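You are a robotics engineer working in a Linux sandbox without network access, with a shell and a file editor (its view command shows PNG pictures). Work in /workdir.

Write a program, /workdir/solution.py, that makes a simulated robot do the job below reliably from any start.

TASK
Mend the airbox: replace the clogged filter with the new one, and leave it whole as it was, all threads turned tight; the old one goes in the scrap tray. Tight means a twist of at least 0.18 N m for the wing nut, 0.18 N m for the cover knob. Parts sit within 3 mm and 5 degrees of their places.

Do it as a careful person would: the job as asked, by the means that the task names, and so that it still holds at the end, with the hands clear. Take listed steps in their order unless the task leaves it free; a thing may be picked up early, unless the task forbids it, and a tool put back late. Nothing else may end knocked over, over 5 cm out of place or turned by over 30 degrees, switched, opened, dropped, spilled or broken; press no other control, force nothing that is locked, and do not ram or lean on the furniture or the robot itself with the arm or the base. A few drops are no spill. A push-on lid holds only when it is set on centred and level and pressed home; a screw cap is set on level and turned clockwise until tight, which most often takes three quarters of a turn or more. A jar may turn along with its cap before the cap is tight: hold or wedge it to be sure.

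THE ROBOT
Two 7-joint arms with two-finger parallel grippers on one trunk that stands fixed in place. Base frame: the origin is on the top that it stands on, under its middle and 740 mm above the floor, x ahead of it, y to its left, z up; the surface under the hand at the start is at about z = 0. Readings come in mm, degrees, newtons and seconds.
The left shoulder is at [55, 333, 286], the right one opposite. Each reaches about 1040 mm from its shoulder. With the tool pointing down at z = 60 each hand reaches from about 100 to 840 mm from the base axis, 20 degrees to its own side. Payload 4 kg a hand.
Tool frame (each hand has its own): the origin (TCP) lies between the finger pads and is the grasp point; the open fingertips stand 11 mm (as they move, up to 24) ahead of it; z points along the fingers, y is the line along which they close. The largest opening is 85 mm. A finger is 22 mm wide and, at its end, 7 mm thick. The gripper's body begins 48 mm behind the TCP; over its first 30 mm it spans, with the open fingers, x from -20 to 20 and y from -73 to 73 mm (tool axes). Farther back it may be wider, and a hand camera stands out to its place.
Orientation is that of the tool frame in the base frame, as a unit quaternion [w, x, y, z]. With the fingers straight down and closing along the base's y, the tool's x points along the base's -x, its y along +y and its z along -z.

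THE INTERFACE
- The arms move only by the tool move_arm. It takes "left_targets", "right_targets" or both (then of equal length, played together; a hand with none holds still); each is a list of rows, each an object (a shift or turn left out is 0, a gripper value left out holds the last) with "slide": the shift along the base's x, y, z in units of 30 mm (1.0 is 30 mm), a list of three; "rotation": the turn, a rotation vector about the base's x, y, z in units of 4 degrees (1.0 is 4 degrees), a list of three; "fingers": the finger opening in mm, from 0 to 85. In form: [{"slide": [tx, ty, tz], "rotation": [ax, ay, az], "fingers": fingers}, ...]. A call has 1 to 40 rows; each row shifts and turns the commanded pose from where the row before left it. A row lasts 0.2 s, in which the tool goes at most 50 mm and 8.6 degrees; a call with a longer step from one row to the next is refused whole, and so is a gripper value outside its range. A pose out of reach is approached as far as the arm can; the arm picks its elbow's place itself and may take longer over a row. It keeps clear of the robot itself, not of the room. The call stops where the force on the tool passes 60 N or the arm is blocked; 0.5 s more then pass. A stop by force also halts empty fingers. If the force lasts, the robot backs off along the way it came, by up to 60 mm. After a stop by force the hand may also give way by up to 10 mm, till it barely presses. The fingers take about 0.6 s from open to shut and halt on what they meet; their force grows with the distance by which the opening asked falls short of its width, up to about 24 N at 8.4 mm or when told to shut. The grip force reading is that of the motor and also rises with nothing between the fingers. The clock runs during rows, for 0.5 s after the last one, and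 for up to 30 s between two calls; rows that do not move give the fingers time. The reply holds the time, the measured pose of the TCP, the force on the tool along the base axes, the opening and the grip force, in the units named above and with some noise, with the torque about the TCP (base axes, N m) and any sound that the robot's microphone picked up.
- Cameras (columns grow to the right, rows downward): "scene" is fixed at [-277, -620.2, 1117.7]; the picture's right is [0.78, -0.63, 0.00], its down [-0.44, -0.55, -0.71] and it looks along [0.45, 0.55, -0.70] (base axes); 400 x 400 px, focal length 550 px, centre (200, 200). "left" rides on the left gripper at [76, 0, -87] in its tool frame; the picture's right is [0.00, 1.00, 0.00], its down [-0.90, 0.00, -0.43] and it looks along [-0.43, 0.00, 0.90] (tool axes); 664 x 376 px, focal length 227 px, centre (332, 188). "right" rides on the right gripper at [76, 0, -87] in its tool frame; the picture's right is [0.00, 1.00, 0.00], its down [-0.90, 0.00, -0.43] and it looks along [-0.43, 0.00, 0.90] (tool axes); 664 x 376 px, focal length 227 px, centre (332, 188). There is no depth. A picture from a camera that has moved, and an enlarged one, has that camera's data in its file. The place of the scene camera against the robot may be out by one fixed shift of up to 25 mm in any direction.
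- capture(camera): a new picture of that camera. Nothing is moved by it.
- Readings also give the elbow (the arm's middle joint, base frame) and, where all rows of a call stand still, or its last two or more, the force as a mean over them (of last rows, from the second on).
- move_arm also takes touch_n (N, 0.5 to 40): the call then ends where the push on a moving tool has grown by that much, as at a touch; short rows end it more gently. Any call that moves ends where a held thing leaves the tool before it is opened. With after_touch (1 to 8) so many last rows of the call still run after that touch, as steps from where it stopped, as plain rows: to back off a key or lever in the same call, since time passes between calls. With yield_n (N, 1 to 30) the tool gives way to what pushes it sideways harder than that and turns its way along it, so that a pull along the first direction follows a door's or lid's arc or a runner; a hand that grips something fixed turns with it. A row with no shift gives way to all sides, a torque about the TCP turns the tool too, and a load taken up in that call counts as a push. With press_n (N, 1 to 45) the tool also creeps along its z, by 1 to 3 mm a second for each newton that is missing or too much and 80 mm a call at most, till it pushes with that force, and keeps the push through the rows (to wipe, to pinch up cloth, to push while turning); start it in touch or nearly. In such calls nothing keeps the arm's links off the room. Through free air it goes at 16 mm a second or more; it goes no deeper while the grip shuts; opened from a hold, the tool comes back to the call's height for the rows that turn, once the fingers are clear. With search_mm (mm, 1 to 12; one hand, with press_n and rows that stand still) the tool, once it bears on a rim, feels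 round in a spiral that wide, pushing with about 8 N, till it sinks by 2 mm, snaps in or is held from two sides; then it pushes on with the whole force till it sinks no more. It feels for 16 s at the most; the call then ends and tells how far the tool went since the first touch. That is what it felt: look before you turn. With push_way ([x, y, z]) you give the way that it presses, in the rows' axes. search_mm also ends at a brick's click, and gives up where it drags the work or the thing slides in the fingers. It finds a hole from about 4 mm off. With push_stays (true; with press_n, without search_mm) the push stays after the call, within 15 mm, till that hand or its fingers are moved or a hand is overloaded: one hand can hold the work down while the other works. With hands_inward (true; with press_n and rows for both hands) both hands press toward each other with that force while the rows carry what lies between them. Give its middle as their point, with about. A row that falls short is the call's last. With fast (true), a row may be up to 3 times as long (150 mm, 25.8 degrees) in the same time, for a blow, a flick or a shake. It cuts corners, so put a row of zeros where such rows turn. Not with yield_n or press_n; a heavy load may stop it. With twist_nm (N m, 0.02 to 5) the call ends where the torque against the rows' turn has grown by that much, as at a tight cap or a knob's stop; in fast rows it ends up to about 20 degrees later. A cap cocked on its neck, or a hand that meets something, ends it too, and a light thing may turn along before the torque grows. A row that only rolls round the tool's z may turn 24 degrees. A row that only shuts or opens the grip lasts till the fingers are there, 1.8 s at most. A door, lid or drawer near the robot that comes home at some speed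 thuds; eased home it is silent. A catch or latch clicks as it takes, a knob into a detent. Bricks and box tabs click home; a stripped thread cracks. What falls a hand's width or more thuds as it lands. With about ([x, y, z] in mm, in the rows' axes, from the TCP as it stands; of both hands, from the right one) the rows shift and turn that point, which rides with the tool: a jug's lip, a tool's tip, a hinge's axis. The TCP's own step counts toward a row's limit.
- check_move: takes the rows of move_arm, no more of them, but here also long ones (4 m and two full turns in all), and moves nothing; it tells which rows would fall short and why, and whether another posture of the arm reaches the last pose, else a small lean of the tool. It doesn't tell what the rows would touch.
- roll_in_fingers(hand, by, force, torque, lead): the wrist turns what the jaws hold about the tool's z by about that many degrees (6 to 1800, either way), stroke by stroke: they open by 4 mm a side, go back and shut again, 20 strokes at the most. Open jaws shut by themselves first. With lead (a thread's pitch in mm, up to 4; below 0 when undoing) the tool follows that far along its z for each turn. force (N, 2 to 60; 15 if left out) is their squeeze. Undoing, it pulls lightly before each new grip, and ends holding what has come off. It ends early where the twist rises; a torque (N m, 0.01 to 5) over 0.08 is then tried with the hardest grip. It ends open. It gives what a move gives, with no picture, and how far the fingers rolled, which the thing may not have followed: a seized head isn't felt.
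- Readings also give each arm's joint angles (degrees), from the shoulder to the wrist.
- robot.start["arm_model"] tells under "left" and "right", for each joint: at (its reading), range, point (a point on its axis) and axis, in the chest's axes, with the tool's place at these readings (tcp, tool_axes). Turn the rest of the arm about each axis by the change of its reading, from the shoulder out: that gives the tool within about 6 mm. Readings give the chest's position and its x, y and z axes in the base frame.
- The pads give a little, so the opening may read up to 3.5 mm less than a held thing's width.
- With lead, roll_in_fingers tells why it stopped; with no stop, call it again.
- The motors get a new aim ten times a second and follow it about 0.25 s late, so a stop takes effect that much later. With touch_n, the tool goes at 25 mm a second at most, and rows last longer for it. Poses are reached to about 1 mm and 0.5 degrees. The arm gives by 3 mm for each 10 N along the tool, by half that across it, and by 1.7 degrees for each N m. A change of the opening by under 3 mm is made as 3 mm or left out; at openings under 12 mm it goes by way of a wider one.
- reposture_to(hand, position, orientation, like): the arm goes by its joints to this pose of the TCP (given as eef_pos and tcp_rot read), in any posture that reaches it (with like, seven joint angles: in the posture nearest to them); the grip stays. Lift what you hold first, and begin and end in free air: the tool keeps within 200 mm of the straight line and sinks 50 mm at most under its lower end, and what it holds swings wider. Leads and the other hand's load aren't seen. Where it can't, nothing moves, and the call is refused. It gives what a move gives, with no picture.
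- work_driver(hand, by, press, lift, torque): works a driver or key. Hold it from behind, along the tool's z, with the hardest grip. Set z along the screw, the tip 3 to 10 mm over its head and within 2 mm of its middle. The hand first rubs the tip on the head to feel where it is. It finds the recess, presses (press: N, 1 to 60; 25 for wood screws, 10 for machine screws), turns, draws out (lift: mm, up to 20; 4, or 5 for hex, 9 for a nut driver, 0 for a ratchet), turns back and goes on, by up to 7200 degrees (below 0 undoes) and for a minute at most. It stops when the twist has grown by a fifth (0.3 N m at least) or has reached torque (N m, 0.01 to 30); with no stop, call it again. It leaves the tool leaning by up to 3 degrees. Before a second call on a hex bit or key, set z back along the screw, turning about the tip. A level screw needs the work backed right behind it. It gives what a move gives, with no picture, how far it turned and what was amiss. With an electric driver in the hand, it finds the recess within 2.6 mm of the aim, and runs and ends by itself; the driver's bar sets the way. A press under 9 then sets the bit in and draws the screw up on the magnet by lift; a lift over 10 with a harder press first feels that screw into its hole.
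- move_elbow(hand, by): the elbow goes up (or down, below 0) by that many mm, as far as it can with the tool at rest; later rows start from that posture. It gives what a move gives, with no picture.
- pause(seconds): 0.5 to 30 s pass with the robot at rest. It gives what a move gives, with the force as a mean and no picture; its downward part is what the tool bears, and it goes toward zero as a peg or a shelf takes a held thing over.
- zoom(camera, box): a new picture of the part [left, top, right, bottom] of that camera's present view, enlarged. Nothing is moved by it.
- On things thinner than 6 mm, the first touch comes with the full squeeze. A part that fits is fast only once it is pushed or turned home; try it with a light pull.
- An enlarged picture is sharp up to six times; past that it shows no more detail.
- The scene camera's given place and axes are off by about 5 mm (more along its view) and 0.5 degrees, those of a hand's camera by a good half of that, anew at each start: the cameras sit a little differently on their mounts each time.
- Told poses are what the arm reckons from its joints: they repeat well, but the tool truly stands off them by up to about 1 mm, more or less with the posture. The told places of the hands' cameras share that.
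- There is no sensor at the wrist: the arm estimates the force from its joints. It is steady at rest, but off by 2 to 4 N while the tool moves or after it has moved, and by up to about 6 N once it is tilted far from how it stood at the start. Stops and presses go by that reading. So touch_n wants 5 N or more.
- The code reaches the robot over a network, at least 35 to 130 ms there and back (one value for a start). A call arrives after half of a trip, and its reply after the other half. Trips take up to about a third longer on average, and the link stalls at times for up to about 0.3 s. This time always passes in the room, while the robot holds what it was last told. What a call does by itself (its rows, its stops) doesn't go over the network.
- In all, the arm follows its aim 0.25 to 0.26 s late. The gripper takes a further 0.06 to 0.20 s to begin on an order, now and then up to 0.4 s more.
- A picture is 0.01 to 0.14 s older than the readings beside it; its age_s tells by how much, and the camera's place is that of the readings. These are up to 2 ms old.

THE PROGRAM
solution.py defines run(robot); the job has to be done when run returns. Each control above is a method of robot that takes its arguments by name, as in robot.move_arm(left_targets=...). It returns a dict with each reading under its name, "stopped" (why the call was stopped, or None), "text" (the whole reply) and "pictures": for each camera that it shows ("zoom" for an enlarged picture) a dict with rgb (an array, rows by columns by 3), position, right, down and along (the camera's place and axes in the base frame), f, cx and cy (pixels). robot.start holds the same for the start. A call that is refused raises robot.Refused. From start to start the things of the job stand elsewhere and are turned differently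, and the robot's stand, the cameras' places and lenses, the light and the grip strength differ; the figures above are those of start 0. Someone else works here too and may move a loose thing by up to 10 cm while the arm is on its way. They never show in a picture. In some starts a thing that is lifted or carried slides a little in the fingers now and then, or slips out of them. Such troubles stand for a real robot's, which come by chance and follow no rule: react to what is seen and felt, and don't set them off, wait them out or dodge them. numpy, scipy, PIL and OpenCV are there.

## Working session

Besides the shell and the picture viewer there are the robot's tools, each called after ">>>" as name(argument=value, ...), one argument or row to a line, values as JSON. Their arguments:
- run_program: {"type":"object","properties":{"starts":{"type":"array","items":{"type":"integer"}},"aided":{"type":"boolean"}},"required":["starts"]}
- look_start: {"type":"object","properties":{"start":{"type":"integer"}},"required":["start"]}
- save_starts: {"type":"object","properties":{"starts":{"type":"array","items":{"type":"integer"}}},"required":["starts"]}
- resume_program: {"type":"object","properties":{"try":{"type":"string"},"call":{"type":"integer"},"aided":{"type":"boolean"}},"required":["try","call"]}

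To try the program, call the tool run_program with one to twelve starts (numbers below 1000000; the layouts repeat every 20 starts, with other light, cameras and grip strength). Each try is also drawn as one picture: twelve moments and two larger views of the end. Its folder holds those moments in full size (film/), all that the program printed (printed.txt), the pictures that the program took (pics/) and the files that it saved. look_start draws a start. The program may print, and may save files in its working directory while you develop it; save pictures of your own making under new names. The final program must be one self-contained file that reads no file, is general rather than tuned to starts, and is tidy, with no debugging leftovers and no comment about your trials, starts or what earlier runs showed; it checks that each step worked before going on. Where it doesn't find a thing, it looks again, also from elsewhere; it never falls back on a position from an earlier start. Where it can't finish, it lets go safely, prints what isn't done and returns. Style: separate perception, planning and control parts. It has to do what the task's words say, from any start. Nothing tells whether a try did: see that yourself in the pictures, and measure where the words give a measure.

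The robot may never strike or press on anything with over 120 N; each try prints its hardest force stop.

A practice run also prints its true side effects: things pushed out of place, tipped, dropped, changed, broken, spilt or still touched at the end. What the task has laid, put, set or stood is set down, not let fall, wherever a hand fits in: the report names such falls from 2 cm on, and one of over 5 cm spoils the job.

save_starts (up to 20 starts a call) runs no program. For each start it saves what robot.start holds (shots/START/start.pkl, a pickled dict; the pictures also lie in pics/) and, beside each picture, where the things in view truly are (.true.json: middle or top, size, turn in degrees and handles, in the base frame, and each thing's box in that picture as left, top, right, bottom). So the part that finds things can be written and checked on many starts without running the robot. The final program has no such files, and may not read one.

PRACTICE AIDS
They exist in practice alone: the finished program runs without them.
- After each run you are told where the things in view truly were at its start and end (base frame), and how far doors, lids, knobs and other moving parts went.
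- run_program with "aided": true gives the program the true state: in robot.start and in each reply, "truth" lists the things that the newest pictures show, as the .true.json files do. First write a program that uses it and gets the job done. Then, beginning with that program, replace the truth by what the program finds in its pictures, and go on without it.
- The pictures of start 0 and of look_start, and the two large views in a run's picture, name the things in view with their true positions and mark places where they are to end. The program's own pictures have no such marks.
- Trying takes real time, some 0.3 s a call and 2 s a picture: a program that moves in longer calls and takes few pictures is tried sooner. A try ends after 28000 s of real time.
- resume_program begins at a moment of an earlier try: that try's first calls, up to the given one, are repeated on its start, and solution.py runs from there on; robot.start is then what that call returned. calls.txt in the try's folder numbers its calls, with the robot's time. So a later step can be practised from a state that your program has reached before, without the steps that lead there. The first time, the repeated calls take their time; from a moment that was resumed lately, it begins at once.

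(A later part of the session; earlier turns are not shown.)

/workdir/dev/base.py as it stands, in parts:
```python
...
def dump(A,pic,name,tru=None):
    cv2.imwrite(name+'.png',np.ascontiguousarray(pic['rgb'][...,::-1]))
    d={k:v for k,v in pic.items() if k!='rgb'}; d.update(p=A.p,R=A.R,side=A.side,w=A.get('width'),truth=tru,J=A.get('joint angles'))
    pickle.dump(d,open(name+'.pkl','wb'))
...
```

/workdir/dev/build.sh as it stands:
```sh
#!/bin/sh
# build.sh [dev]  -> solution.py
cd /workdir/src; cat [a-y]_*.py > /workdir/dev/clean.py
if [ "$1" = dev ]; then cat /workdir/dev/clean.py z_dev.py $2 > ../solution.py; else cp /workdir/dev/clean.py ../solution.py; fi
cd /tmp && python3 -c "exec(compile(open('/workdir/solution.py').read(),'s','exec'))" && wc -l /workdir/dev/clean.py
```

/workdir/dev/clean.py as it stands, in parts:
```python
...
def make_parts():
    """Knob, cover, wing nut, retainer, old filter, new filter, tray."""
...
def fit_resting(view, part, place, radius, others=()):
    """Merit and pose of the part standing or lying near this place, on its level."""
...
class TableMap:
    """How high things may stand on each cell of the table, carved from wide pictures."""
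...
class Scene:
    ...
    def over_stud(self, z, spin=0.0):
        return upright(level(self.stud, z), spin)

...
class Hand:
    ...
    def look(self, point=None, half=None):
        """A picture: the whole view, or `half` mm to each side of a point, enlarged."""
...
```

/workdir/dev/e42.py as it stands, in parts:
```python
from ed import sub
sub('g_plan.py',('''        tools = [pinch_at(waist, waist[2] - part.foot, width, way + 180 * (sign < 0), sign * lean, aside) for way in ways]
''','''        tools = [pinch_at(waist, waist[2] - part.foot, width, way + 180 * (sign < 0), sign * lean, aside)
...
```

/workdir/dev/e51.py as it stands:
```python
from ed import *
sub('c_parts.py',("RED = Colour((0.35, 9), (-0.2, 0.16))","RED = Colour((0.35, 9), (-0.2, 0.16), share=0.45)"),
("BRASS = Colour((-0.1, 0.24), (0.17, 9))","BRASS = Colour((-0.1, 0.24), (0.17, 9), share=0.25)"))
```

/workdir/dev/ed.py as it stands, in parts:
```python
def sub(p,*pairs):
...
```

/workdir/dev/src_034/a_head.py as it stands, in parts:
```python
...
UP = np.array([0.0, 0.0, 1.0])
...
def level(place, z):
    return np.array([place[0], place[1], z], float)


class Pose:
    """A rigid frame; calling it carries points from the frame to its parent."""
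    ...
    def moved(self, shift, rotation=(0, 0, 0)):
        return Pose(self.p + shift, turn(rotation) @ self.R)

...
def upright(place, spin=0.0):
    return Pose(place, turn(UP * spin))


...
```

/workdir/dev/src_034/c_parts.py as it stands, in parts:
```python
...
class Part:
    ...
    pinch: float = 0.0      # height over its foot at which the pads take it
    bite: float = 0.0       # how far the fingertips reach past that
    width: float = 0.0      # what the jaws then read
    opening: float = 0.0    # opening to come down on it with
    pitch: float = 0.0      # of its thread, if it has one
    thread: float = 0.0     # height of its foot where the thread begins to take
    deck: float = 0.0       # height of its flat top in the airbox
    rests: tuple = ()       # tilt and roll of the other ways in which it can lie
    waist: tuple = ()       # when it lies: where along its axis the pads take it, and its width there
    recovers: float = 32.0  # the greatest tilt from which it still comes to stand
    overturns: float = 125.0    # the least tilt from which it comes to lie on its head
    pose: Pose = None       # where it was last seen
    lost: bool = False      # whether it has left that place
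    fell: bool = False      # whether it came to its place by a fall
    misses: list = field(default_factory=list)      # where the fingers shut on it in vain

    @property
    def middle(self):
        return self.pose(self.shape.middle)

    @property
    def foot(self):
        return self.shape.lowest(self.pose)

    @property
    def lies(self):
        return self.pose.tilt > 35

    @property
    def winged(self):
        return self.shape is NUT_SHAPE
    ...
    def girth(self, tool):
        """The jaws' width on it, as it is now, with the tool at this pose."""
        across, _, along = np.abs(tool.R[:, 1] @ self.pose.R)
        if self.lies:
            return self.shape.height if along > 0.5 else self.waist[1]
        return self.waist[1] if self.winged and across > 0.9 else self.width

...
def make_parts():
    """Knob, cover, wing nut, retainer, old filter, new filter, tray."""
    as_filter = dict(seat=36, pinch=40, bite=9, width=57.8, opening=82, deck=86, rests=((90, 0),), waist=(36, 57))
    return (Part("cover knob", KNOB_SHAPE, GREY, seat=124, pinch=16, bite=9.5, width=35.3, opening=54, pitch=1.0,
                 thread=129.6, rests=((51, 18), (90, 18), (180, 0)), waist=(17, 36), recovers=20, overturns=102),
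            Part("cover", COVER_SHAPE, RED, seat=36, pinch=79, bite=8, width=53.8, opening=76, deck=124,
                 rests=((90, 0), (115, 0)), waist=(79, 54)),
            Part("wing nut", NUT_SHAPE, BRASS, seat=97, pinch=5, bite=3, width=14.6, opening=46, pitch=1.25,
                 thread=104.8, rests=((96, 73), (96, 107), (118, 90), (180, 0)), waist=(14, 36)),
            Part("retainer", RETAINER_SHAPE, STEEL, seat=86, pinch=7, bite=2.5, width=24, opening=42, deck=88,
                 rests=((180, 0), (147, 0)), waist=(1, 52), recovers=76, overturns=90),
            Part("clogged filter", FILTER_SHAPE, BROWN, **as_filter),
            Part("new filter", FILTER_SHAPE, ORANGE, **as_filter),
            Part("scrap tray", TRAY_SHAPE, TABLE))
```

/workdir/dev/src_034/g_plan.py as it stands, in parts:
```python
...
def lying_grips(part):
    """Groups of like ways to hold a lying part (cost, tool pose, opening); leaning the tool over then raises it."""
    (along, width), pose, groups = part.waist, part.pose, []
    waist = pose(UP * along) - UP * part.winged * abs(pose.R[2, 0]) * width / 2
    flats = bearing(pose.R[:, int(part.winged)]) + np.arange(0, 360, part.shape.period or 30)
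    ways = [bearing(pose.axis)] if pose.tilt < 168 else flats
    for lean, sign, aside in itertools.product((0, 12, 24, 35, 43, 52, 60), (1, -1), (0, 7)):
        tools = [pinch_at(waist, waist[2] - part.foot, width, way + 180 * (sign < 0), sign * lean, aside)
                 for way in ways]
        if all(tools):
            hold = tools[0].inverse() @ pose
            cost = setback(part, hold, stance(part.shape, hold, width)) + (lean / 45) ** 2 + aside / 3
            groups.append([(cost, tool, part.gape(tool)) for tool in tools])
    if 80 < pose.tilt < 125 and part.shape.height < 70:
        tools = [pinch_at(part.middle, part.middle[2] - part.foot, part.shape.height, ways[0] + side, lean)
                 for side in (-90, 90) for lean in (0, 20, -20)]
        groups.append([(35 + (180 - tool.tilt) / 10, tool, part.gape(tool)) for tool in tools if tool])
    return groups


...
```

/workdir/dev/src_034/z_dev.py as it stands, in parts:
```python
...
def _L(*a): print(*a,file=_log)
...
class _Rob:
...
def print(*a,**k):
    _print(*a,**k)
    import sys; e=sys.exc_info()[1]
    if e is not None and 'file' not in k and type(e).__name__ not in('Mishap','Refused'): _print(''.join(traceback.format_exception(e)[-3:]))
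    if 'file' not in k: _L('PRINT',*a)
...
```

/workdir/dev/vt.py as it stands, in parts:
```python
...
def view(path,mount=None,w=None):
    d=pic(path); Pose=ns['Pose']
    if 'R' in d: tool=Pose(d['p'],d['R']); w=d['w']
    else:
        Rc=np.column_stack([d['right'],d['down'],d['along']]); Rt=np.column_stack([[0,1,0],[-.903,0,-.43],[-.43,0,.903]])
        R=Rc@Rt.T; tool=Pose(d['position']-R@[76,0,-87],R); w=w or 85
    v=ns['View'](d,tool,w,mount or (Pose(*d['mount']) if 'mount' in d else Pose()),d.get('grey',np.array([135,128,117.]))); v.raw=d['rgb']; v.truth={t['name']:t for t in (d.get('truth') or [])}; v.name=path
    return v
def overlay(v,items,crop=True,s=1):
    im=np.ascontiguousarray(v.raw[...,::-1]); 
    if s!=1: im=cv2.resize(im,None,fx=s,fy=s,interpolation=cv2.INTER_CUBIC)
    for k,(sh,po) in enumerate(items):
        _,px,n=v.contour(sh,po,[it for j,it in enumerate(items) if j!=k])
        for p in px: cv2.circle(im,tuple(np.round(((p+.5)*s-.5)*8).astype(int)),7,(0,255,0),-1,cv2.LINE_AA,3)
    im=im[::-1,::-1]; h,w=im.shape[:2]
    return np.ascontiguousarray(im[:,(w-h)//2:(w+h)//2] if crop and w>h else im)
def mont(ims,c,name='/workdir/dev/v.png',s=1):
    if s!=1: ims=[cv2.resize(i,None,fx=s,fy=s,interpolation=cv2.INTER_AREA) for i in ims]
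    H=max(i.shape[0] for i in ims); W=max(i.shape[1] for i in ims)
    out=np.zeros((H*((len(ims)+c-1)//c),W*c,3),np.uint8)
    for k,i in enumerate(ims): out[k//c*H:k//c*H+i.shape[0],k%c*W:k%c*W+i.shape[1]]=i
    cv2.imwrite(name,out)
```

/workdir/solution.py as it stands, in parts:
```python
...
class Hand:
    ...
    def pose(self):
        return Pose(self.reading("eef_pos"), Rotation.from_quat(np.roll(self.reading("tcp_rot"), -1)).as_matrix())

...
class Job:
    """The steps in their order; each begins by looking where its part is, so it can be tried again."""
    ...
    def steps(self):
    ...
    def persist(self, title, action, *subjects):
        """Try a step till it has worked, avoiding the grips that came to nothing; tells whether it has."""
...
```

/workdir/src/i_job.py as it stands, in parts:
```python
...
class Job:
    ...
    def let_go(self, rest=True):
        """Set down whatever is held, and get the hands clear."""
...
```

```bash
cd /workdir && cp solution.py dev/banked_035.py && cp -r src dev/src_035 && cd dev && cat > e53.py <<'EOF'
from ed import *
sub('c_parts.py',
('''    waist: tuple = ()       # when it lies: where along its axis the pads take it, and its width there
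''','''    waist: tuple = ()       # when it lies: where along its axis the pads take it, and its width there
    brim: tuple = ()        # the same when it stands on its head, if its waist is then out of reach
'''),
('''    @property
    def righted(self):''','''    @property
    def purchase(self):
        """Where along its axis the pads take it as it lies now, and its width there."""
        return self.brim if self.brim and self.pose.tilt > 168 else self.waist

    @property
    def righted(self):'''),
('''            return self.shape.height if along > 0.5 else self.waist[1]''','''            return self.shape.height if along > 0.5 else self.purchase[1]'''),
('''rests=((90, 0), (115, 0)), waist=(79, 54)),''','''rests=((90, 0), (115, 0), (180, 0)), waist=(79, 54), brim=(10, 82)),'''))
sub('g_plan.py',('''(along, width), pose, groups = part.waist, part.pose, []''','''(along, width), pose, groups = part.purchase, part.pose, []'''))
EOF
python3 e53.py && cd .. && cat > src/zz_state.txt <<'EOF'

# ---- practice only: save what the first steps learn
def run(robot):
    job=Job(_Rob(robot)); sc=job.scene
    for s in job.steps()[:3]: job.persist(*s)
    P=lambda q:(q.p,q.R)
    pickle.dump(dict(heights=sc.table.heights,stud=sc.stud,tray=P(sc.tray.pose),hands={k:(P(h.mount),P(h.lens[0]),h.lens[1:],h.grey) for k,h in job.hands.items()}),open('state.pkl','wb'))
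EOF
dev/build.sh dev zz_state.txt
```

```text
2119 /workdir/dev/clean.py
```

>>> run_program(
  starts=[173],
  aided=true,
)

```text
start 173: the program ran to its end; ended at 89 s after 50 calls; force stops 0; side effects: none; picture: runs/036_start173/film.png
truly, at the start (base frame, mm): new filter middle [357.0, 176.0, 25.0], turned -155.0 degrees; airbox cover middle [250.0, 150.0, 80.0], turned -90.0 degrees; cover knob middle [250.0, 150.0, 136.0], turned -90.0 degrees; scrap tray top [370.0, -230.0, 4.0], turned -90.0 degrees; leaflet middle [586.0, 350.0, 133.0], turned -111.0 degrees; ball bearing middle [290.0, -90.0, 7.0], turned -85.0 degrees; spray can middle [690.0, 650.0, 98.0], turned -100.0 degrees; scrap tray middle [370.0, -230.0, 15.0], turned -90.0 degrees
truly, at the end (base frame, mm): new filter middle [357.0, 176.0, 25.0], turned -155.0 degrees; airbox cover middle [250.0, 150.0, 80.0], turned -90.0 degrees; cover knob middle [250.0, 150.0, 136.0], turned -90.0 degrees; scrap tray top [370.0, -230.0, 4.0], turned -90.0 degrees; ball bearing middle [290.0, -90.0, 7.0], turned -85.0 degrees; leaflet middle [586.0, 350.0, 133.0], turned -111.0 degrees; scrap tray middle [370.0, -230.0, 15.0], turned -90.0 degrees
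```

```bash
cd /workdir && sed -n 560,622p runs/035_start173/calls.txt | awk '{printf "%s:%s:%s ", $1,$2,substr($4,1,4)}' | fold -w 200; cat dev/t13.py | head -30
```

```text
560:943.9:move 561:945.1:move 562:946.3:move 563:947.9:move 564:948.0:zoom 565:952.5:move 566:953.3:move 567:954.9:move 568:957.5:move 569:958.7:move 570:959.9:move 571:961.1:move 572:962.7:move 573:9
62.8:zoom 574:964.5:move 575:966.4:move 576:966.6:capt 577:967.7:move 578:967.7:zoom 579:970.5:move 580:973.3:move 581:974.9:move 582:976.1:move 583:976.1:zoom 584:978.5:move 585:980.3:move 586:981.9:
move 587:982.7:move 588:984.6:move 589:985.4:move 590:986.9:move 591:987.0:capt 592:987.2:zoom 593:989.9:zoom 594:992.7:zoom 595:995.5:zoom 596:998.4:zoom 597:1001.2:zoom 598:1004.5:zoom 599:1007.6:zo
om 600:1010.8:zoom 601:1013.9:zoom 602:1016.9:zoom 603:1020.1:zoom 604:1022.9:zoom 605:1026.2:zoom 606:1028.9:zoom 607:1034.6:move 608:1037.4:move 609:1037.4:capt 610:1037.6:zoom 611:1040.5:zoom 612:1
043.5:zoom 613:1046.7:zoom 614:1050.0:zoom 615:1053.3:zoom 616:1056.6:zoom 617:1059.9:zoom 618:1063.1:zoom 619:1066.0:zoom 620:1069.2:zoom 621:1075.0:move 622:1075.1:capt from vt import *
exec(open('clean.py').read(),ns); globals().update(ns)
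def survey_views(run):
    out=[]
    for f in sorted(glob.glob(run+'/v0[0-9]*.pkl')):
        d=pickle.load(open(f,'rb'))
        if d['who'].endswith('survey') and d['f']<260: out.append(view(f[:-4]))
        if 'measure' in d['who']: break
    return out[-4:]
if __name__=='__main__':
  ims=[]
  for k in (17,11,19):
    for v in survey_views(f'/workdir/runs/016_start{k}'):
        im=v.raw[...,::-1].copy(); b=bare_table(v); im[b,1]=np.minimum(255,im[b,1].astype(int)+45); ims.append(im)
  mont(ims,4,s=.66)
```

```bash
cd /workdir && cat > dev/mkresume.py <<'EOF'
import base64,zlib,sys
blob=base64.b64encode(zlib.compress(open('/workdir/runs/036_start173/state.pkl','rb').read())).decode()
head='''

# ---- practice only: go on from a saved state
import base64,zlib,random
def _restore(robot):
    st=pickle.loads(zlib.decompress(base64.b64decode(%r)))
    job=Job(_Rob(robot)); sc=job.scene
    sc.table=TableMap([]); sc.table.heights=st['heights']; sc.stud=st['stud']; sc.tray.pose=Pose(*st['tray'])
    for k,(m,l,rest,g) in st['hands'].items():
        h=job.hands[k]; h.mount=Pose(*m); h.lens=(Pose(*l),*rest); h.grey=g
    for p in (sc.new,sc.retainer,sc.nut): p.pose=sc.over_stud(p.seat)
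    sc.old.pose=upright(sc.tray.pose.p+UP*4)
    job.worker.look(); _L(_S['truth'].values())
    k=_S['truth'].get('cover knob'); sc.knob.pose=upright(level(k['centre'] if k else (240,-30),0))
    sc.cover.pose=job.worker.pose.moved(-UP*60); sc.cover.pose=upright(sc.cover.pose.p); sc.cover.lost=sc.cover.fell=True
    return job
'''%blob
open('/workdir/src/zz_resume.txt','w').write(head+open(sys.argv[1]).read())
EOF
cat > dev/body1.txt <<'EOF'
def run(robot):
    job=_restore(robot); job.TRIES=4
    for s in job.steps()[-3:]:
        if not job.persist(*s): print('FAILED'); break
    job.let_go()
EOF
python3 dev/mkresume.py dev/body1.txt && dev/build.sh dev zz_resume.txt; grep -n "^import\|^from" src/a_head.py
```

```text
2119 /workdir/dev/clean.py
10:import functools
11:import itertools
12:from dataclasses import dataclass, field, replace
14:import cv2
15:import numpy as np
16:from scipy import ndimage
17:from scipy.spatial.transform import Rotation
```

>>> resume_program(
  try="035_start173",
  call=590,
  aided=true,
)

```text
start 173: the program ran to its end; ended at 1941 s after 406 calls; force stops 0; side effects: none; picture: runs/037_start173/film.png
truly, at the start (base frame, mm): new filter middle [357.0, 176.0, 25.0], turned -155.0 degrees; airbox cover middle [250.0, 150.0, 80.0], turned -90.0 degrees; cover knob middle [250.0, 150.0, 136.0], turned -90.0 degrees; scrap tray top [370.0, -230.0, 4.0], turned -90.0 degrees; leaflet middle [586.0, 350.0, 133.0], turned -111.0 degrees; ball bearing middle [290.0, -90.0, 7.0], turned -85.0 degrees; spray can middle [690.0, 650.0, 98.0], turned -100.0 degrees; scrap tray middle [370.0, -230.0, 15.0], turned -90.0 degrees
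truly, at the end (base frame, mm): new filter middle [250.0, 150.0, 61.0], turned -146.0 degrees; filter retainer middle [251.0, 150.0, 92.0], turned 90.0 degrees; airbox cover middle [249.0, 150.0, 80.0], turned 164.0 degrees; wing nut middle [250.0, 150.0, 107.0], turned 143.0 degrees; cover knob middle [250.0, 150.0, 136.0], turned -85.0 degrees; clogged filter middle [371.0, -228.0, 29.0], turned -165.0 degrees; scrap tray top [370.0, -230.0, 4.0], turned -90.0 degrees; scrap tray middle [370.0, -230.0, 15.0], turned -90.0 degrees
put on the cover: it slipped out of the fingers
The cover knob holds 0.43 N m.
```

```bash
cd /workdir/runs/037_start173 && grep -n "PRINT\|close\|release\|fit_resting.*cover met 0\.[3-9]\|recognise.*cover \|grasp" log.txt | cut -c1-260 | sed 's/put_on>//; s/ J \[.*//' | head -70
```

```text
35:   v034 fit_resting locate>sightings>scan cover met 0.36 [ 455.1  -103.63   40.82] tilt 179.7 spin 81 col 0.95 3.4s
51:   v049 fit_resting locate>sightings>scan cover met 0.38 [ 456.82 -101.74   41.3 ] tilt 179.6 spin -171 col 0.92 3.2s
104:   v094 fit_resting locate>inspect>resting cover met 0.38 [ 454.17 -100.81   42.37] tilt 179.6 spin 53 col 0.88 2.0s
106:#112 t1337 r pick_up>take>make_handy>carry_aside>grasp>travel>cross 10 [453.1 -96.4 121.2] yaw -51 w 85.1 F [1.2 1.  0.4] Mz -0.41
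107:#113 t1338 r pick_up>take>make_handy>carry_aside>grasp>move 1 [452.5 -96.2 120.6] yaw -51 w 85.1 F [1.2 1.  0. ] Mz -0.4
108:#114 t1341 r pick_up>take>make_handy>carry_aside>grasp>feel_down>rise 11 [453.2 -96.7  78.8] yaw -51 w 85.1 F [0.6 0.7 1.1] Mz -0.26
109:#115 t1342 r pick_up>take>make_handy>carry_aside>grasp>close>fingers 3 [453.2 -96.5  79.2] yaw -51 w 82.1 F [0.5 0.5 1.3] Mz -0.33
111:   v095 recognise pick_up>take>make_handy>carry_aside>in_hand cover met [0.53, 0.2, 0.15] [455.25 -99.36  99.79] tilt 179.6 spin 82 col 0.80 T [456.0, -100.0, 56.0] [12.0, 101.0] 139.0 180 0.2s
115:PRINT put on the cover: it slipped out of the fingers
121:   v097 fit_resting locate>sightings>scan cover met 0.49 [366.38  27.58  38.75] tilt 90.6 spin 118 col 0.94 T [367.0, 28.0, 41.0] [-15.0, 98.0] -152.0 90 2.8s
125:   v099 fit_resting locate>inspect>resting cover met 0.49 [366.58  27.86  39.85] tilt 90.1 spin 118 col 0.97 T [367.0, 28.0, 41.0] [-15.0, 98.0] -152.0 90 2.1s
127:#131 t1373 r pick_up>take>make_handy>carry_aside>grasp>travel>rest>fly>rise 6 [366.   28.7 368.9] yaw -47 w 85.1 F [-0.7 -0.3 -0.8] Mz 0.13
128:#132 t1378 r pick_up>take>make_handy>carry_aside>grasp>travel>rest>fly>swing [360.3, -329.7, 419.7]
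129:#133 t1380 l pick_up>take>make_handy>carry_aside>grasp>travel>cross 7 [316.9 290.8 261.8] yaw 147 w 76.3 F [ 0.5 -1.1 -0.2] Mz -0.08
130:#134 t1382 l pick_up>take>make_handy>carry_aside>grasp>travel>cross 6 [348.2  60.7 126. ] yaw 118 w 76.3 F [-0.1 -2.1 -0.2] Mz -0.1
131:#135 t1385 l pick_up>take>make_handy>carry_aside>grasp>travel>feel_down>rise 9 [349.   60.9  93.9] yaw 118 w 76.3 F [ 0.4 -2.4  1.5] Mz -0.05
132:#136 t1386 l pick_up>take>make_handy>carry_aside>grasp>move 1 [349.1  61.   94.2] yaw 118 w 76.3 F [ 0.4 -2.4  1.6] Mz -0.03
133:#137 t1388 l pick_up>take>make_handy>carry_aside>grasp>feel_down>rise 11 [349.3  60.8  51.8] yaw 118 w 76.3 F [-0.9 -0.9  0.4] Mz 0.0
134:#138 t1390 l pick_up>take>make_handy>carry_aside>grasp>close>fingers 3 [349.2  60.8  51.9] yaw 118 w 53.7 F [-0.9 -0.8  0.7] Mz 0.01
136:   v100 recognise pick_up>take>make_handy>carry_aside>in_hand cover met [0.73, 0.74, 0.44] [388.66 -10.11  53.57] tilt 90.0 spin 118 col 0.86 T [367.0, 28.0, 54.0] [-3.0, 110.0] -152.0 90 0.2s
142:   v102 recognise pick_up>take>make_handy>carry_aside>park>set_down>in_hand cover met [0.61, 0.25, 0.12] [398.76  67.5   50.22] tilt 30.3 spin 88 col 0.65 T [399.0, 90.0, 89.0] [22.0, 155.0] -128.0 30 0.2s
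147:#149 t1403 l pick_up>take>make_handy>carry_aside>park>set_down>release>fingers 3 [400.2  99.7  95.8] yaw 88 w 75.7 F [ 0.1 -0.6  0.6] Mz -0.07
157:   v106 fit_resting pick_up>take>make_handy>locate>sightings>scan cover met 0.45 [413.15  28.01  43.76] tilt 0.0 spin 88 col 0.98 T [413.0, 29.0, 44.0] [0.0, 88.0] -107.0 0 3.0s
171:   v119 fit_resting pick_up>take>make_handy>locate>sightings>scan cover met 0.45 [412.67  28.95  42.95] tilt 0.0 spin 88 col 1.00 T [413.0, 29.0, 44.0] [0.0, 88.0] -107.0 0 2.9s
177:   v121 fit_resting pick_up>take>make_handy>locate>inspect>resting cover met 0.48 [413.    28.69  43.77] tilt 0.4 spin 88 col 0.99 T [413.0, 29.0, 44.0] [0.0, 88.0] -107.0 0 2.0s
179:#182 t1481 r pick_up>take>grasp>move 1 [411.4  29.3 131.7] yaw -47 w 75.9 F [-1.6 -1.7 -0.4] Mz -0.07
180:#183 t1484 r pick_up>take>grasp>feel_down>rise 11 [411.   29.4  91.5] yaw -47 w 75.9 F [-0.9 -0.2 -0.3] Mz -0.07
181:#184 t1486 r pick_up>take>grasp>close>fingers 3 [411.3  29.   91.5] yaw -47 w 53.9 F [-0.8 -0.4  0. ] Mz -0.04
183:   v122 recognise slip_on>in_hand cover met [0.57, 0.57, 0.17] [412.26  28.04  12.45] tilt 0.5 spin 88 col 0.94 T [412.0, 28.0, 56.0] [12.0, 100.0] -107.0 0 0.2s
187:   v123 recognise slip_on>in_hand cover met [0.55, 0.2, 0.15] [248.87 150.62 142.5 ] tilt 0.3 spin -0 col 0.91 T [249.0, 150.0, 187.0] [142.0, 231.0] 164.0 1 0.2s
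194:   v124 recognise slip_on>in_hand cover met [0.56, 0.56, 0.21] [249.2  150.26  36.04] tilt 0.2 spin 0 col 0.91 T [249.0, 150.0, 80.0] [36.0, 124.0] 164.0 0 0.2s
196:#196 t1505 r release>fingers 3 [250.2 150.6 127.4] yaw -135 w 75.9 F [-1.4 -0.3 -0.3] Mz -0.05
199:   v125 recognise locate>inspect>on_stud cover met [0.54] [249.15 149.79  35.92] tilt 0.0 spin 0 col 0.98 T [249.0, 150.0, 80.0] [36.0, 124.0] 164.0 0 0.1s
273:#276 t1703 r pick_up>take>grasp>move 1 [220.1 -11.3  72.8] yaw -54 w 53.9 F [-1.2  0.1 -1.1] Mz 0.07
274:#277 t1706 r pick_up>take>grasp>feel_down>rise 11 [220.3 -10.9  30. ] yaw -54 w 53.9 F [-0.2 -0.2 -0.8] Mz 0.19
275:#278 t1708 r pick_up>take>grasp>close>fingers 3 [220.2 -10.9  30.1] yaw -54 w 34.3 F [-0.1 -0.3 -0.6] Mz 0.2
277:   v184 recognise slip_on>in_hand cover knob met [0.58, 0.58, 0.58] [219.28 -10.06  11.48] tilt 0.5 spin -18 col 1.00 T [219.0, -10.0, 24.0] [12.0, 35.0] -90.0 0 0.3s
281:   v185 recognise slip_on>in_hand cover knob met [0.6, 0.6, 0.59] [250.62 149.34 142.68] tilt 0.8 spin 15 col 0.94 T [251.0, 149.0, 155.0] [143.0, 166.0] -57.0 0 0.3s
288:   v186 recognise slip_on>in_hand cover knob met [0.55, 0.55, 0.55] [249.67 150.   129.78] tilt 0.5 spin 15 col 0.92 T [250.0, 150.0, 141.0] [130.0, 153.0] -57.0 0 0.4s
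295:#295 t1729 r start_thread>release>fingers 3 [247.8 150.5 159.5] yaw 158 w 54.3 F [-1.1  0.9 -1.5] Mz 0.02
296:   v187 recognise start_thread>check>on_stud cover knob met [0.56, 0.56, 0.56] [249.75 150.   128.94] tilt 0.0 spin 15 col 1.00 T [250.0, 150.0, 141.0] [129.0, 152.0] 123.0 0 0.3s
300:#299 t1736 r tighten>regrip>close>fingers 3 [250.2 150.  159.3] yaw -21 w 34.3 F [-1.4  1.9 -0.2] Mz -0.11
302:#301 t1741 r tighten>release>fingers 3 [250.  150.3 159.1] yaw 158 w 54.3 F [-0.3 -0.2 -1.1] Mz -0.11
303:   v188 recognise tighten>check>on_stud cover knob met [0.53, 0.54, 0.54] [249.55 150.06 128.37] tilt 0.0 spin 14 col 1.00 T [250.0, 150.0, 140.0] [129.0, 152.0] -58.0 0 0.2s
307:#305 t1747 r tighten>regrip>close>fingers 3 [249.6 150.2 159.3] yaw -22 w 34.3 F [ 0.5 -0.5 -1.8] Mz -0.04
309:#307 t1754 r tighten>release>fingers 3 [249.7 149.9 159.5] yaw 158 w 54.3 F [ 0.1 -0.2 -2.4] Mz 0.08
310:   v189 recognise tighten>check>on_stud cover knob met [0.52, 0.52, 0.52] [249.67 150.09 127.99] tilt 0.0 spin 14 col 1.00 T [250.0, 150.0, 140.0] [128.0, 151.0] 122.0 0 0.3s
314:#311 t1761 r tighten>regrip>close>fingers 3 [249.7 150.2 159.1] yaw -21 w 34.3 F [-0.8 -0.4 -1.7] Mz -0.03
316:#313 t1766 r tighten>release>fingers 3 [249.7 150.  158.4] yaw 158 w 54.3 F [-2.2 -0.1 -2.8] Mz -0.08
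317:   v190 recognise tighten>check>on_stud cover knob met [0.53, 0.53, 0.53] [249.5  150.2  127.57] tilt 0.0 spin 14 col 1.00 T [250.0, 150.0, 139.0] [128.0, 151.0] -58.0 0 0.3s
321:#317 t1772 r tighten>regrip>close>fingers 3 [250.3 150.1 159.2] yaw -22 w 34.3 F [ 1.9  0.6 -2.1] Mz -0.11
323:#319 t1778 r tighten>release>fingers 3 [249.6 150.1 159.5] yaw 158 w 54.3 F [-0.5 -0.2 -1.2] Mz -0.02
324:   v191 recognise tighten>check>on_stud cover knob met [0.53, 0.53, 0.53] [249.54 149.88 127.15] tilt 0.0 spin 14 col 1.00 T [250.0, 150.0, 139.0] [127.0, 150.0] 122.0 0 0.2s
328:#323 t1784 r tighten>regrip>close>fingers 3 [249.7 150.1 158.9] yaw -22 w 34.3 F [ 0.6  1.1 -2.3] Mz -0.2
330:#325 t1791 r tighten>release>fingers 3 [249.9 150.  158.7] yaw 158 w 54.3 F [-1.3  0.3 -1.3] Mz -0.04
331:   v192 recognise tighten>check>on_stud cover knob met [0.52, 0.52, 0.52] [249.53 150.08 126.44] tilt 0.0 spin 14 col 1.00 T [250.0, 150.0, 138.0] [127.0, 150.0] -58.0 0 0.3s
335:#329 t1798 r tighten>regrip>close>fingers 3 [249.8 150.2 158.5] yaw -22 w 34.3 F [ 0.   0.2 -2. ] Mz 0.01
337:#331 t1803 r tighten>release>fingers 3 [249.6 150.1 158.2] yaw 158 w 54.3 F [-1.2  0.7 -2.8] Mz 0.11
338:   v193 recognise tighten>check>on_stud cover knob met [0.53, 0.53, 0.53] [249.66 149.91 125.98] tilt 0.0 spin 14 col 1.00 T [250.0, 150.0, 138.0] [126.0, 149.0] 122.0 0 0.2s
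342:#335 t1810 r tighten>regrip>close>fingers 3 [249.7 150.4 157.5] yaw -22 w 34.3 F [-1.4  0.2 -0.7] Mz -0.2
344:#337 t1817 r tighten>release>fingers 3 [250.  149.8 158. ] yaw 158 w 54.3 F [-1.3 -0.3 -1.6] Mz -0.11
345:   v194 recognise tighten>check>on_stud cover knob met [0.51, 0.51, 0.51] [249.59 149.98 125.46] tilt 0.0 spin 14 col 1.00 T [250.0, 150.0, 137.0] [126.0, 149.0] -58.0 0 0.3s
349:#341 t1824 r tighten>regrip>close>fingers 3 [250.  150.3 157.7] yaw -22 w 34.3 F [-1.6  0.9 -1.6] Mz 0.01
351:#343 t1829 r tighten>release>fingers 3 [249.9 150.  156.9] yaw 158 w 54.3 F [-0.6 -0.6 -1.7] Mz -0.02
352:   v195 recognise tighten>check>on_stud cover knob met [0.51, 0.51, 0.51] [249.69 149.94 125.15] tilt 0.0 spin 14 col 1.00 T [250.0, 150.0, 137.0] [125.0, 148.0] 122.0 0 0.2s
356:#347 t1836 r tighten>regrip>close>fingers 3 [250.  150.  157.1] yaw -22 w 34.3 F [ 0.2  1.9 -1.1] Mz 0.04
358:#349 t1840 r tighten>release>fingers 3 [250.1 150.  156.5] yaw 158 w 54.3 F [-1.  -1.2 -3.2] Mz -0.02
359:   v196 recognise tighten>check>on_stud cover knob met [0.5, 0.5, 0.5] [249.72 150.17 124.46] tilt 0.0 spin 14 col 1.00 T [250.0, 150.0, 136.0] [125.0, 148.0] -58.0 0 0.2s
363:#353 t1847 r tighten>regrip>close>fingers 3 [250.  150.2 156. ] yaw -22 w 34.3 F [ 0.7  3.1 -1.3] Mz -0.02
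372:#362 t1871 r tighten>wind_tight>release>fingers 3 [249.9 150.1 155.9] yaw 149 w 54.3 F [-0.9 -0.2 -1.5] Mz 0.06
```

View /workdir/runs/037_start173/film.png

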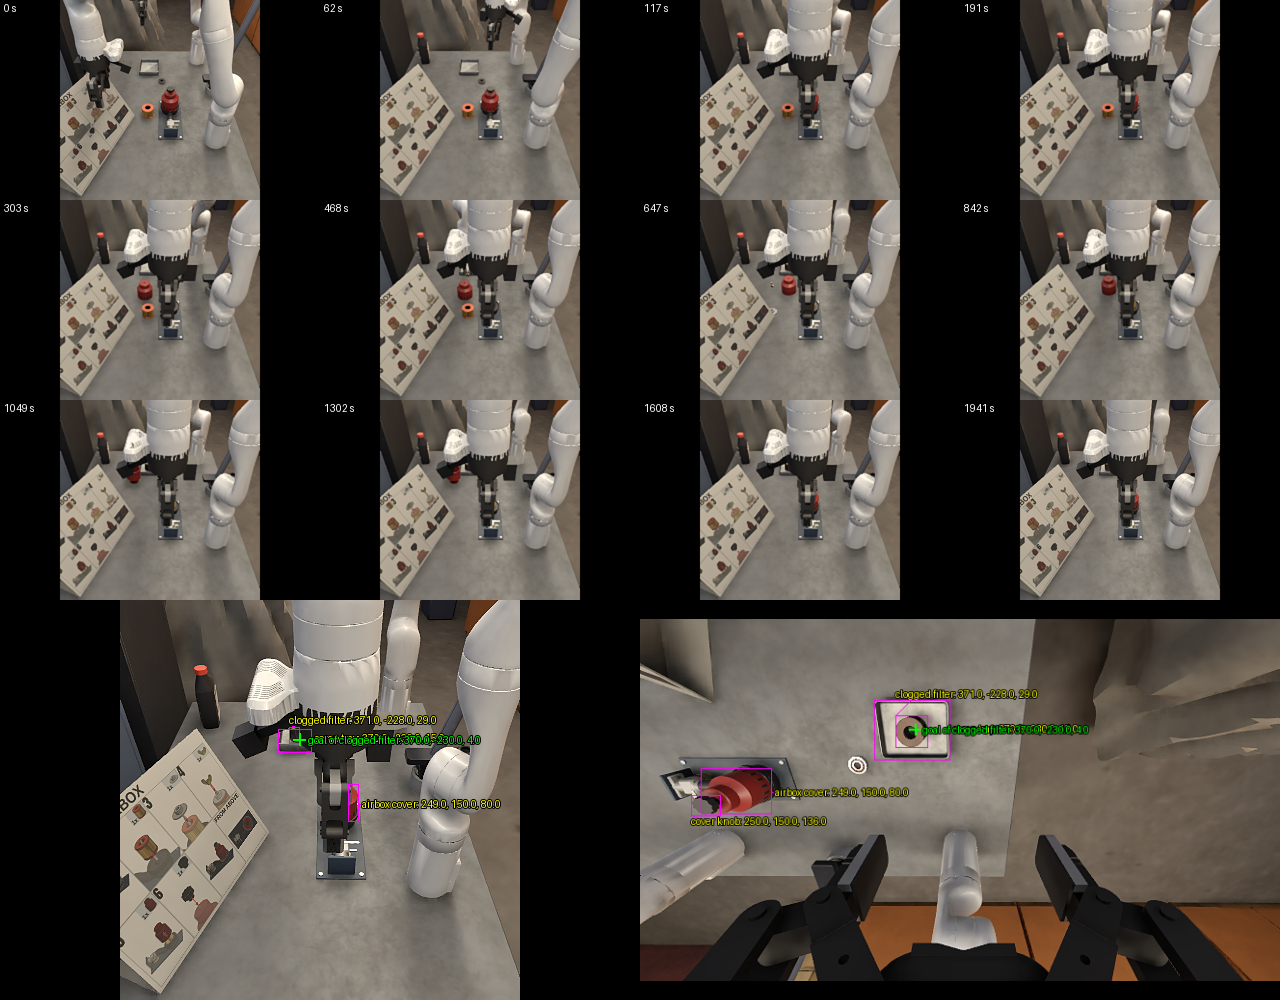

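```bash
cd /workdir/runs/037_start173 && sed -n '100,121p;136,150p' log.txt | sed 's/put_on>//; s/ E \[[^]]*\]//' | cut -c1-250; cat ../../dev/vt.py
```

```text
#107 t1327 r locate>inspect>travel>cross 8 [ 409.3 -180.2  304.4] yaw -123 w 76.3 F [ 1.   0.9 -0.9] Mz -0.05 J [15.  8. -7. 99. -2. 70. 36.] 
#108 t1329 r locate>inspect>travel>cross 8 [ 458.5 -100.7  187.9] yaw -66 w 76.3 F [-1.5  0.5 -1.2] Mz 0.02 J [ 18.  28. -17.  94.   9.  59.  76.] 
   v093 NOTICE locate>inspect>note_strays 0 
#110 t1330 r locate>inspect>travel>cross 2 [ 457.8 -101.   129.8] yaw -66 w 76.3 F [-1.   0.2  0.9] Mz -0.03 J [ 19.  33. -16.  98.  11.  50.  74.] 
   v094 fit_resting locate>inspect>resting cover met 0.38 [ 454.17 -100.81   42.37] tilt 179.6 spin 53 col 0.88 2.0s
   v094 on_level locate>inspect>resting cover met [0.27] [453.84 -99.2   88.18] tilt 179.6 spin 52 col 0.86 0.0s
#112 t1337 r pick_up>take>make_handy>carry_aside>grasp>travel>cross 10 [453.1 -96.4 121.2] yaw -51 w 85.1 F [1.2 1.  0.4] Mz -0.41 J [68. 52.  8. 96. 50. 72. 33.] 
#113 t1338 r pick_up>take>make_handy>carry_aside>grasp>move 1 [452.5 -96.2 120.6] yaw -51 w 85.1 F [1.2 1.  0. ] Mz -0.4 J [68. 52.  8. 96. 50. 72. 33.] 
#114 t1341 r pick_up>take>make_handy>carry_aside>grasp>feel_down>rise 11 [453.2 -96.7  78.8] yaw -51 w 85.1 F [0.6 0.7 1.1] Mz -0.26 J [68. 57.  8. 96. 51. 69. 29.] 
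#115 t1342 r pick_up>take>make_handy>carry_aside>grasp>close>fingers 3 [453.2 -96.5  79.2] yaw -51 w 82.1 F [0.5 0.5 1.3] Mz -0.33 J [68. 57.  8. 96. 51. 69. 29.] 
#116 t1343 r pick_up>take>make_handy>carry_aside>rise 3 [453.  -96.5  91.6] yaw -51 w 82.1 F [ 0.4  0.8 -1.1] Mz -0.23 J [68. 56.  8. 96. 51. 70. 30.] 
   v095 recognise pick_up>take>make_handy>carry_aside>in_hand cover met [0.53, 0.2, 0.15] [455.25 -99.36  99.79] tilt 179.6 spin 82 col 0.80 T [456.0, -100.0, 56.0] [12.0, 101.0] 139.0 180 0.2s
   v095 on_level pick_up>take>make_handy>carry_aside>in_hand cover met [0.02] [450.26 -93.11 100.58] tilt 179.6 spin 82 col 0.71 T [456.0, -100.0, 56.0] [12.0, 101.0] 139.0 180 0.0s
#118 t1348 r pick_up>take>make_handy>carry_aside>park>travel>cross 11 [430.4 -43.5  92. ] yaw -51 w 82.1 F [ 0.4  0.1 -1.7] Mz -0.02 J [ 23.  38. -22.  99.  19.  47.  74.] 
#119 t1351 r pick_up>take>make_handy>carry_aside>park>travel>cross 11 [416.   -7.8  94.6] yaw -51 w 44.0 F [-0.7 -2.1 -1. ] Mz -0.47 J [-17.  81. -54.  81. -10.  66. 119.] stopped in row 11 (right hand): the held thing left the tool; the commanded po
PRINT put on the cover: it slipped out of the fingers
#120 t1353 r let_go>withdraw>fingers 3 [416.   -8.   94.3] yaw -51 w 51.9 F [-0.7 -2.2 -0.9] Mz -0.45 J [-17.  81. -54.  81. -10.  66. 119.] 
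#121 t1355 r let_go>withdraw>rise 8 [415.4  -8.5 199.9] yaw -51 w 51.9 F [ 0.7 -1.5 -1.5] Mz -0.29 J [-19.  71. -59.  84. -15.  70. 112.] 
#122 t1356 l let_go>withdraw>fingers 3 [280.1 560.4 420.1] yaw -180 w 85.1 F [ 0.9 -0.7  1.1] Mz -0.17 J [-38.   0.   9.  85.   0.  94.  46.] 
#123 t1357 l let_go>withdraw>rise 1 [280.1 560.4 420.1] yaw -180 w 85.1 F [ 0.9 -0.7  1.1] Mz -0.15 J [-38.   0.   9.  85.   0.  94.  46.] 
#124 t1362 r locate>sightings>travel>cross 10 [421.2 -15.2 259.7] yaw -68 w 85.1 F [-1.   0.2 -2.4] Mz 0.16 J [ 44.  24.  14.  87. -17.  69.  86.] 
   v097 fit_resting locate>sightings>scan cover met 0.49 [366.38  27.58  38.75] tilt 90.6 spin 118 col 0.94 T [367.0, 28.0, 41.0] [-15.0, 98.0] -152.0 90 2.8s
   v100 recognise pick_up>take>make_handy>carry_aside>in_hand cover met [0.73, 0.74, 0.44] [388.66 -10.11  53.57] tilt 90.0 spin 118 col 0.86 T [367.0, 28.0, 54.0] [-3.0, 110.0] -152.0 90 0.2s
   v100 on_level pick_up>take>make_handy>carry_aside>in_hand cover met [0.72] [388.76 -10.23  53.86] tilt 90.2 spin 118 col 0.86 T [367.0, 28.0, 54.0] [-3.0, 110.0] -152.0 90 0.0s
#141 t1393 l pick_up>take>make_handy>carry_aside>park>travel>rise 2 [349.1  61.  107.1] yaw 118 w 53.7 F [-1.8 -1.9 -1. ] Mz -0.07 J [ 18.  26. -28. 124.  20.  23.   2.] 
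#142 t1396 l pick_up>take>make_handy>carry_aside>park>travel>cross 12 [400.7  99.8 156.6] yaw 88 w 53.7 F [ 0.  -0.9 -0.9] Mz -0.15 J [ 42.  52. -22.  78.  38.  99.  19.] 
   v101 NOTICE pick_up>take>make_handy>carry_aside>park>note_strays 0 
#144 t1397 l pick_up>take>make_handy>carry_aside>park>set_down>rise 2 [400.1  99.4 126.6] yaw 88 w 53.7 F [-0.5 -0.9 -0.9] Mz -0.21 J [ 43.  55. -21.  79.  39.  96.  17.] 
   v102 recognise pick_up>take>make_handy>carry_aside>park>set_down>in_hand cover met [0.61, 0.25, 0.12] [398.76  67.5   50.22] tilt 30.3 spin 88 col 0.65 T [399.0, 90.0, 89.0] [22.0, 155.0] -128.0 30 0.2s
   v102 on_level pick_up>take>make_handy>carry_aside>park>set_down>in_hand cover met [0.48] [398.79  67.75  50.5 ] tilt 30.1 spin 88 col 0.65 T [399.0, 90.0, 89.0] [22.0, 155.0] -128.0 30 0.0s
#146 t1400 l pick_up>take>make_handy>carry_aside>park>set_down>feel_down>rise 11 [400.3 100.   96.2] yaw 88 w 53.7 F [ 0.2 -0.9  0.8] Mz -0.09 J [ 43.  58. -21.  79.  39.  94.  15.] stopped in row 10 (left hand): the force on the tool changed by as m
#147 t1401 l pick_up>take>make_handy>carry_aside>park>set_down>feel_down>rise 1 [400.3  99.8  96.1] yaw 88 w 53.7 F [-0.4 -0.7  5. ] Mz -0.1 J [ 43.  58. -21.  79.  39.  94.  15.] 
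#148 t1402 l pick_up>take>make_handy>carry_aside>park>set_down>feel_down>rise 1 [400.3  99.8  96.1] yaw 88 w 53.7 F [ 0.  -0.6  3.1] Mz -0.08 J [ 43.  58. -20.  79.  39.  94.  15.] 
#149 t1403 l pick_up>take>make_handy>carry_aside>park>set_down>release>fingers 3 [400.2  99.7  95.8] yaw 88 w 75.7 F [ 0.1 -0.6  0.6] Mz -0.07 J [ 43.  58. -20.  79.  39.  94.  15.] 
#150 t1404 l pick_up>take>make_handy>carry_aside>park>set_down>rise 3 [400.   99.6 137.8] yaw 88 w 75.7 F [ 0.9 -1.  -0.3] Mz -0.12 J [ 43.  54. -21.  78.  38.  97.  18.] 
#151 t1406 l pick_up>take>make_handy>locate>inspect>travel>rest>fly>rise 6 [399.6  99.2 370.2] yaw 88 w 85.1 F [ 1.1 -1.2  0.4] Mz -0.08 J [ 59.  38.  10.  60.  28. 118.  48.] 
#152 t1412 l pick_up>take>make_handy>locate>inspect>travel>rest>fly>swing [279.4, 559.9, 419.6] J [-40.2, 0.6, 6.4, 85.3, 0.0, 94.3, 46.8] like [-46.  -0.   0.  86.   0.  94.  46.] 
# offline helpers
import sys,pickle,glob,cv2,numpy as np
ns={}
def load_src(*names):
    src=''.join(open(f'/workdir/src/{n}.py').read() for n in names); exec(compile(src,'src','exec'),ns); return ns
def pic(path):
    d=pickle.load(open(path+'.pkl','rb'))
    if 'rgb' not in d: d['rgb']=cv2.imread(path+'.png')[...,::-1].copy()
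    return d
def view(path,mount=None,w=None):
    d=pic(path); Pose=ns['Pose']
    if 'R' in d: tool=Pose(d['p'],d['R']); w=d['w']
    else:
        Rc=np.column_stack([d['right'],d['down'],d['along']]); Rt=np.column_stack([[0,1,0],[-.903,0,-.43],[-.43,0,.903]])
        R=Rc@Rt.T; tool=Pose(d['position']-R@[76,0,-87],R); w=w or 85
    v=ns['View'](d,tool,w,mount or (Pose(*d['mount']) if 'mount' in d else Pose()),d.get('grey',np.array([135,128,117.]))); v.raw=d['rgb']; v.truth={t['name']:t for t in (d.get('truth') or [])}; v.name=path
    return v
def overlay(v,items,crop=True,s=1):
    im=np.ascontiguousarray(v.raw[...,::-1]); 
    if s!=1: im=cv2.resize(im,None,fx=s,fy=s,interpolation=cv2.INTER_CUBIC)
    for k,(sh,po) in enumerate(items):
        _,px,n=v.contour(sh,po,[it for j,it in enumerate(items) if j!=k])
        for p in px: cv2.circle(im,tuple(np.round(((p+.5)*s-.5)*8).astype(int)),7,(0,255,0),-1,cv2.LINE_AA,3)
    im=im[::-1,::-1]; h,w=im.shape[:2]
    return np.ascontiguousarray(im[:,(w-h)//2:(w+h)//2] if crop and w>h else im)
def mont(ims,c,name='/workdir/dev/v.png',s=1):
    if s!=1: ims=[cv2.resize(i,None,fx=s,fy=s,interpolation=cv2.INTER_AREA) for i in ims]
    H=max(i.shape[0] for i in ims); W=max(i.shape[1] for i in ims)
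    out=np.zeros((H*((len(ims)+c-1)//c),W*c,3),np.uint8)
    for k,i in enumerate(ims): out[k//c*H:k//c*H+i.shape[0],k%c*W:k%c*W+i.shape[1]]=i
    cv2.imwrite(name,out)
```

```bash
cd /workdir/dev && cat > t38.py <<'EOF'
from t13 import *
run='/workdir/runs/037_start173/'
cover=make_parts()[1]; ims=[]
for n in (49,94,95):
    v=view(run+'v%03d'%n); r=pickle.load(open(run+'r%03d.pkl'%n,'rb'))['pose']
    m,pose=fit_resting(v,cover,np.array([455,-100,1. if n<95 else 12]),18)
    print(n,m,pose.p,pose.tilt,v.camera.p)
    ims+= [overlay(v,[]),overlay(v,[(cover.shape,pose)])]
mont(ims[::2]+ims[1::2],3,s=1.1)
EOF
python3 t38.py
```

```text
49 0.38341227129070304 [ 456.85528149 -102.04369321   85.30604202] 179.59946740263285 [227.30004295  -2.14091671 527.26496886]
94 0.3715018079290216 [ 454.54611351 -101.4748201    86.04451072] 179.46629650128324 [424.88240586 -29.62795469 219.20450002]
95 0.5286621657379925 [455.25498033 -99.36866741  99.79061128] 179.56836174878282 [378.6206886   -5.72677871  67.89760273]
```

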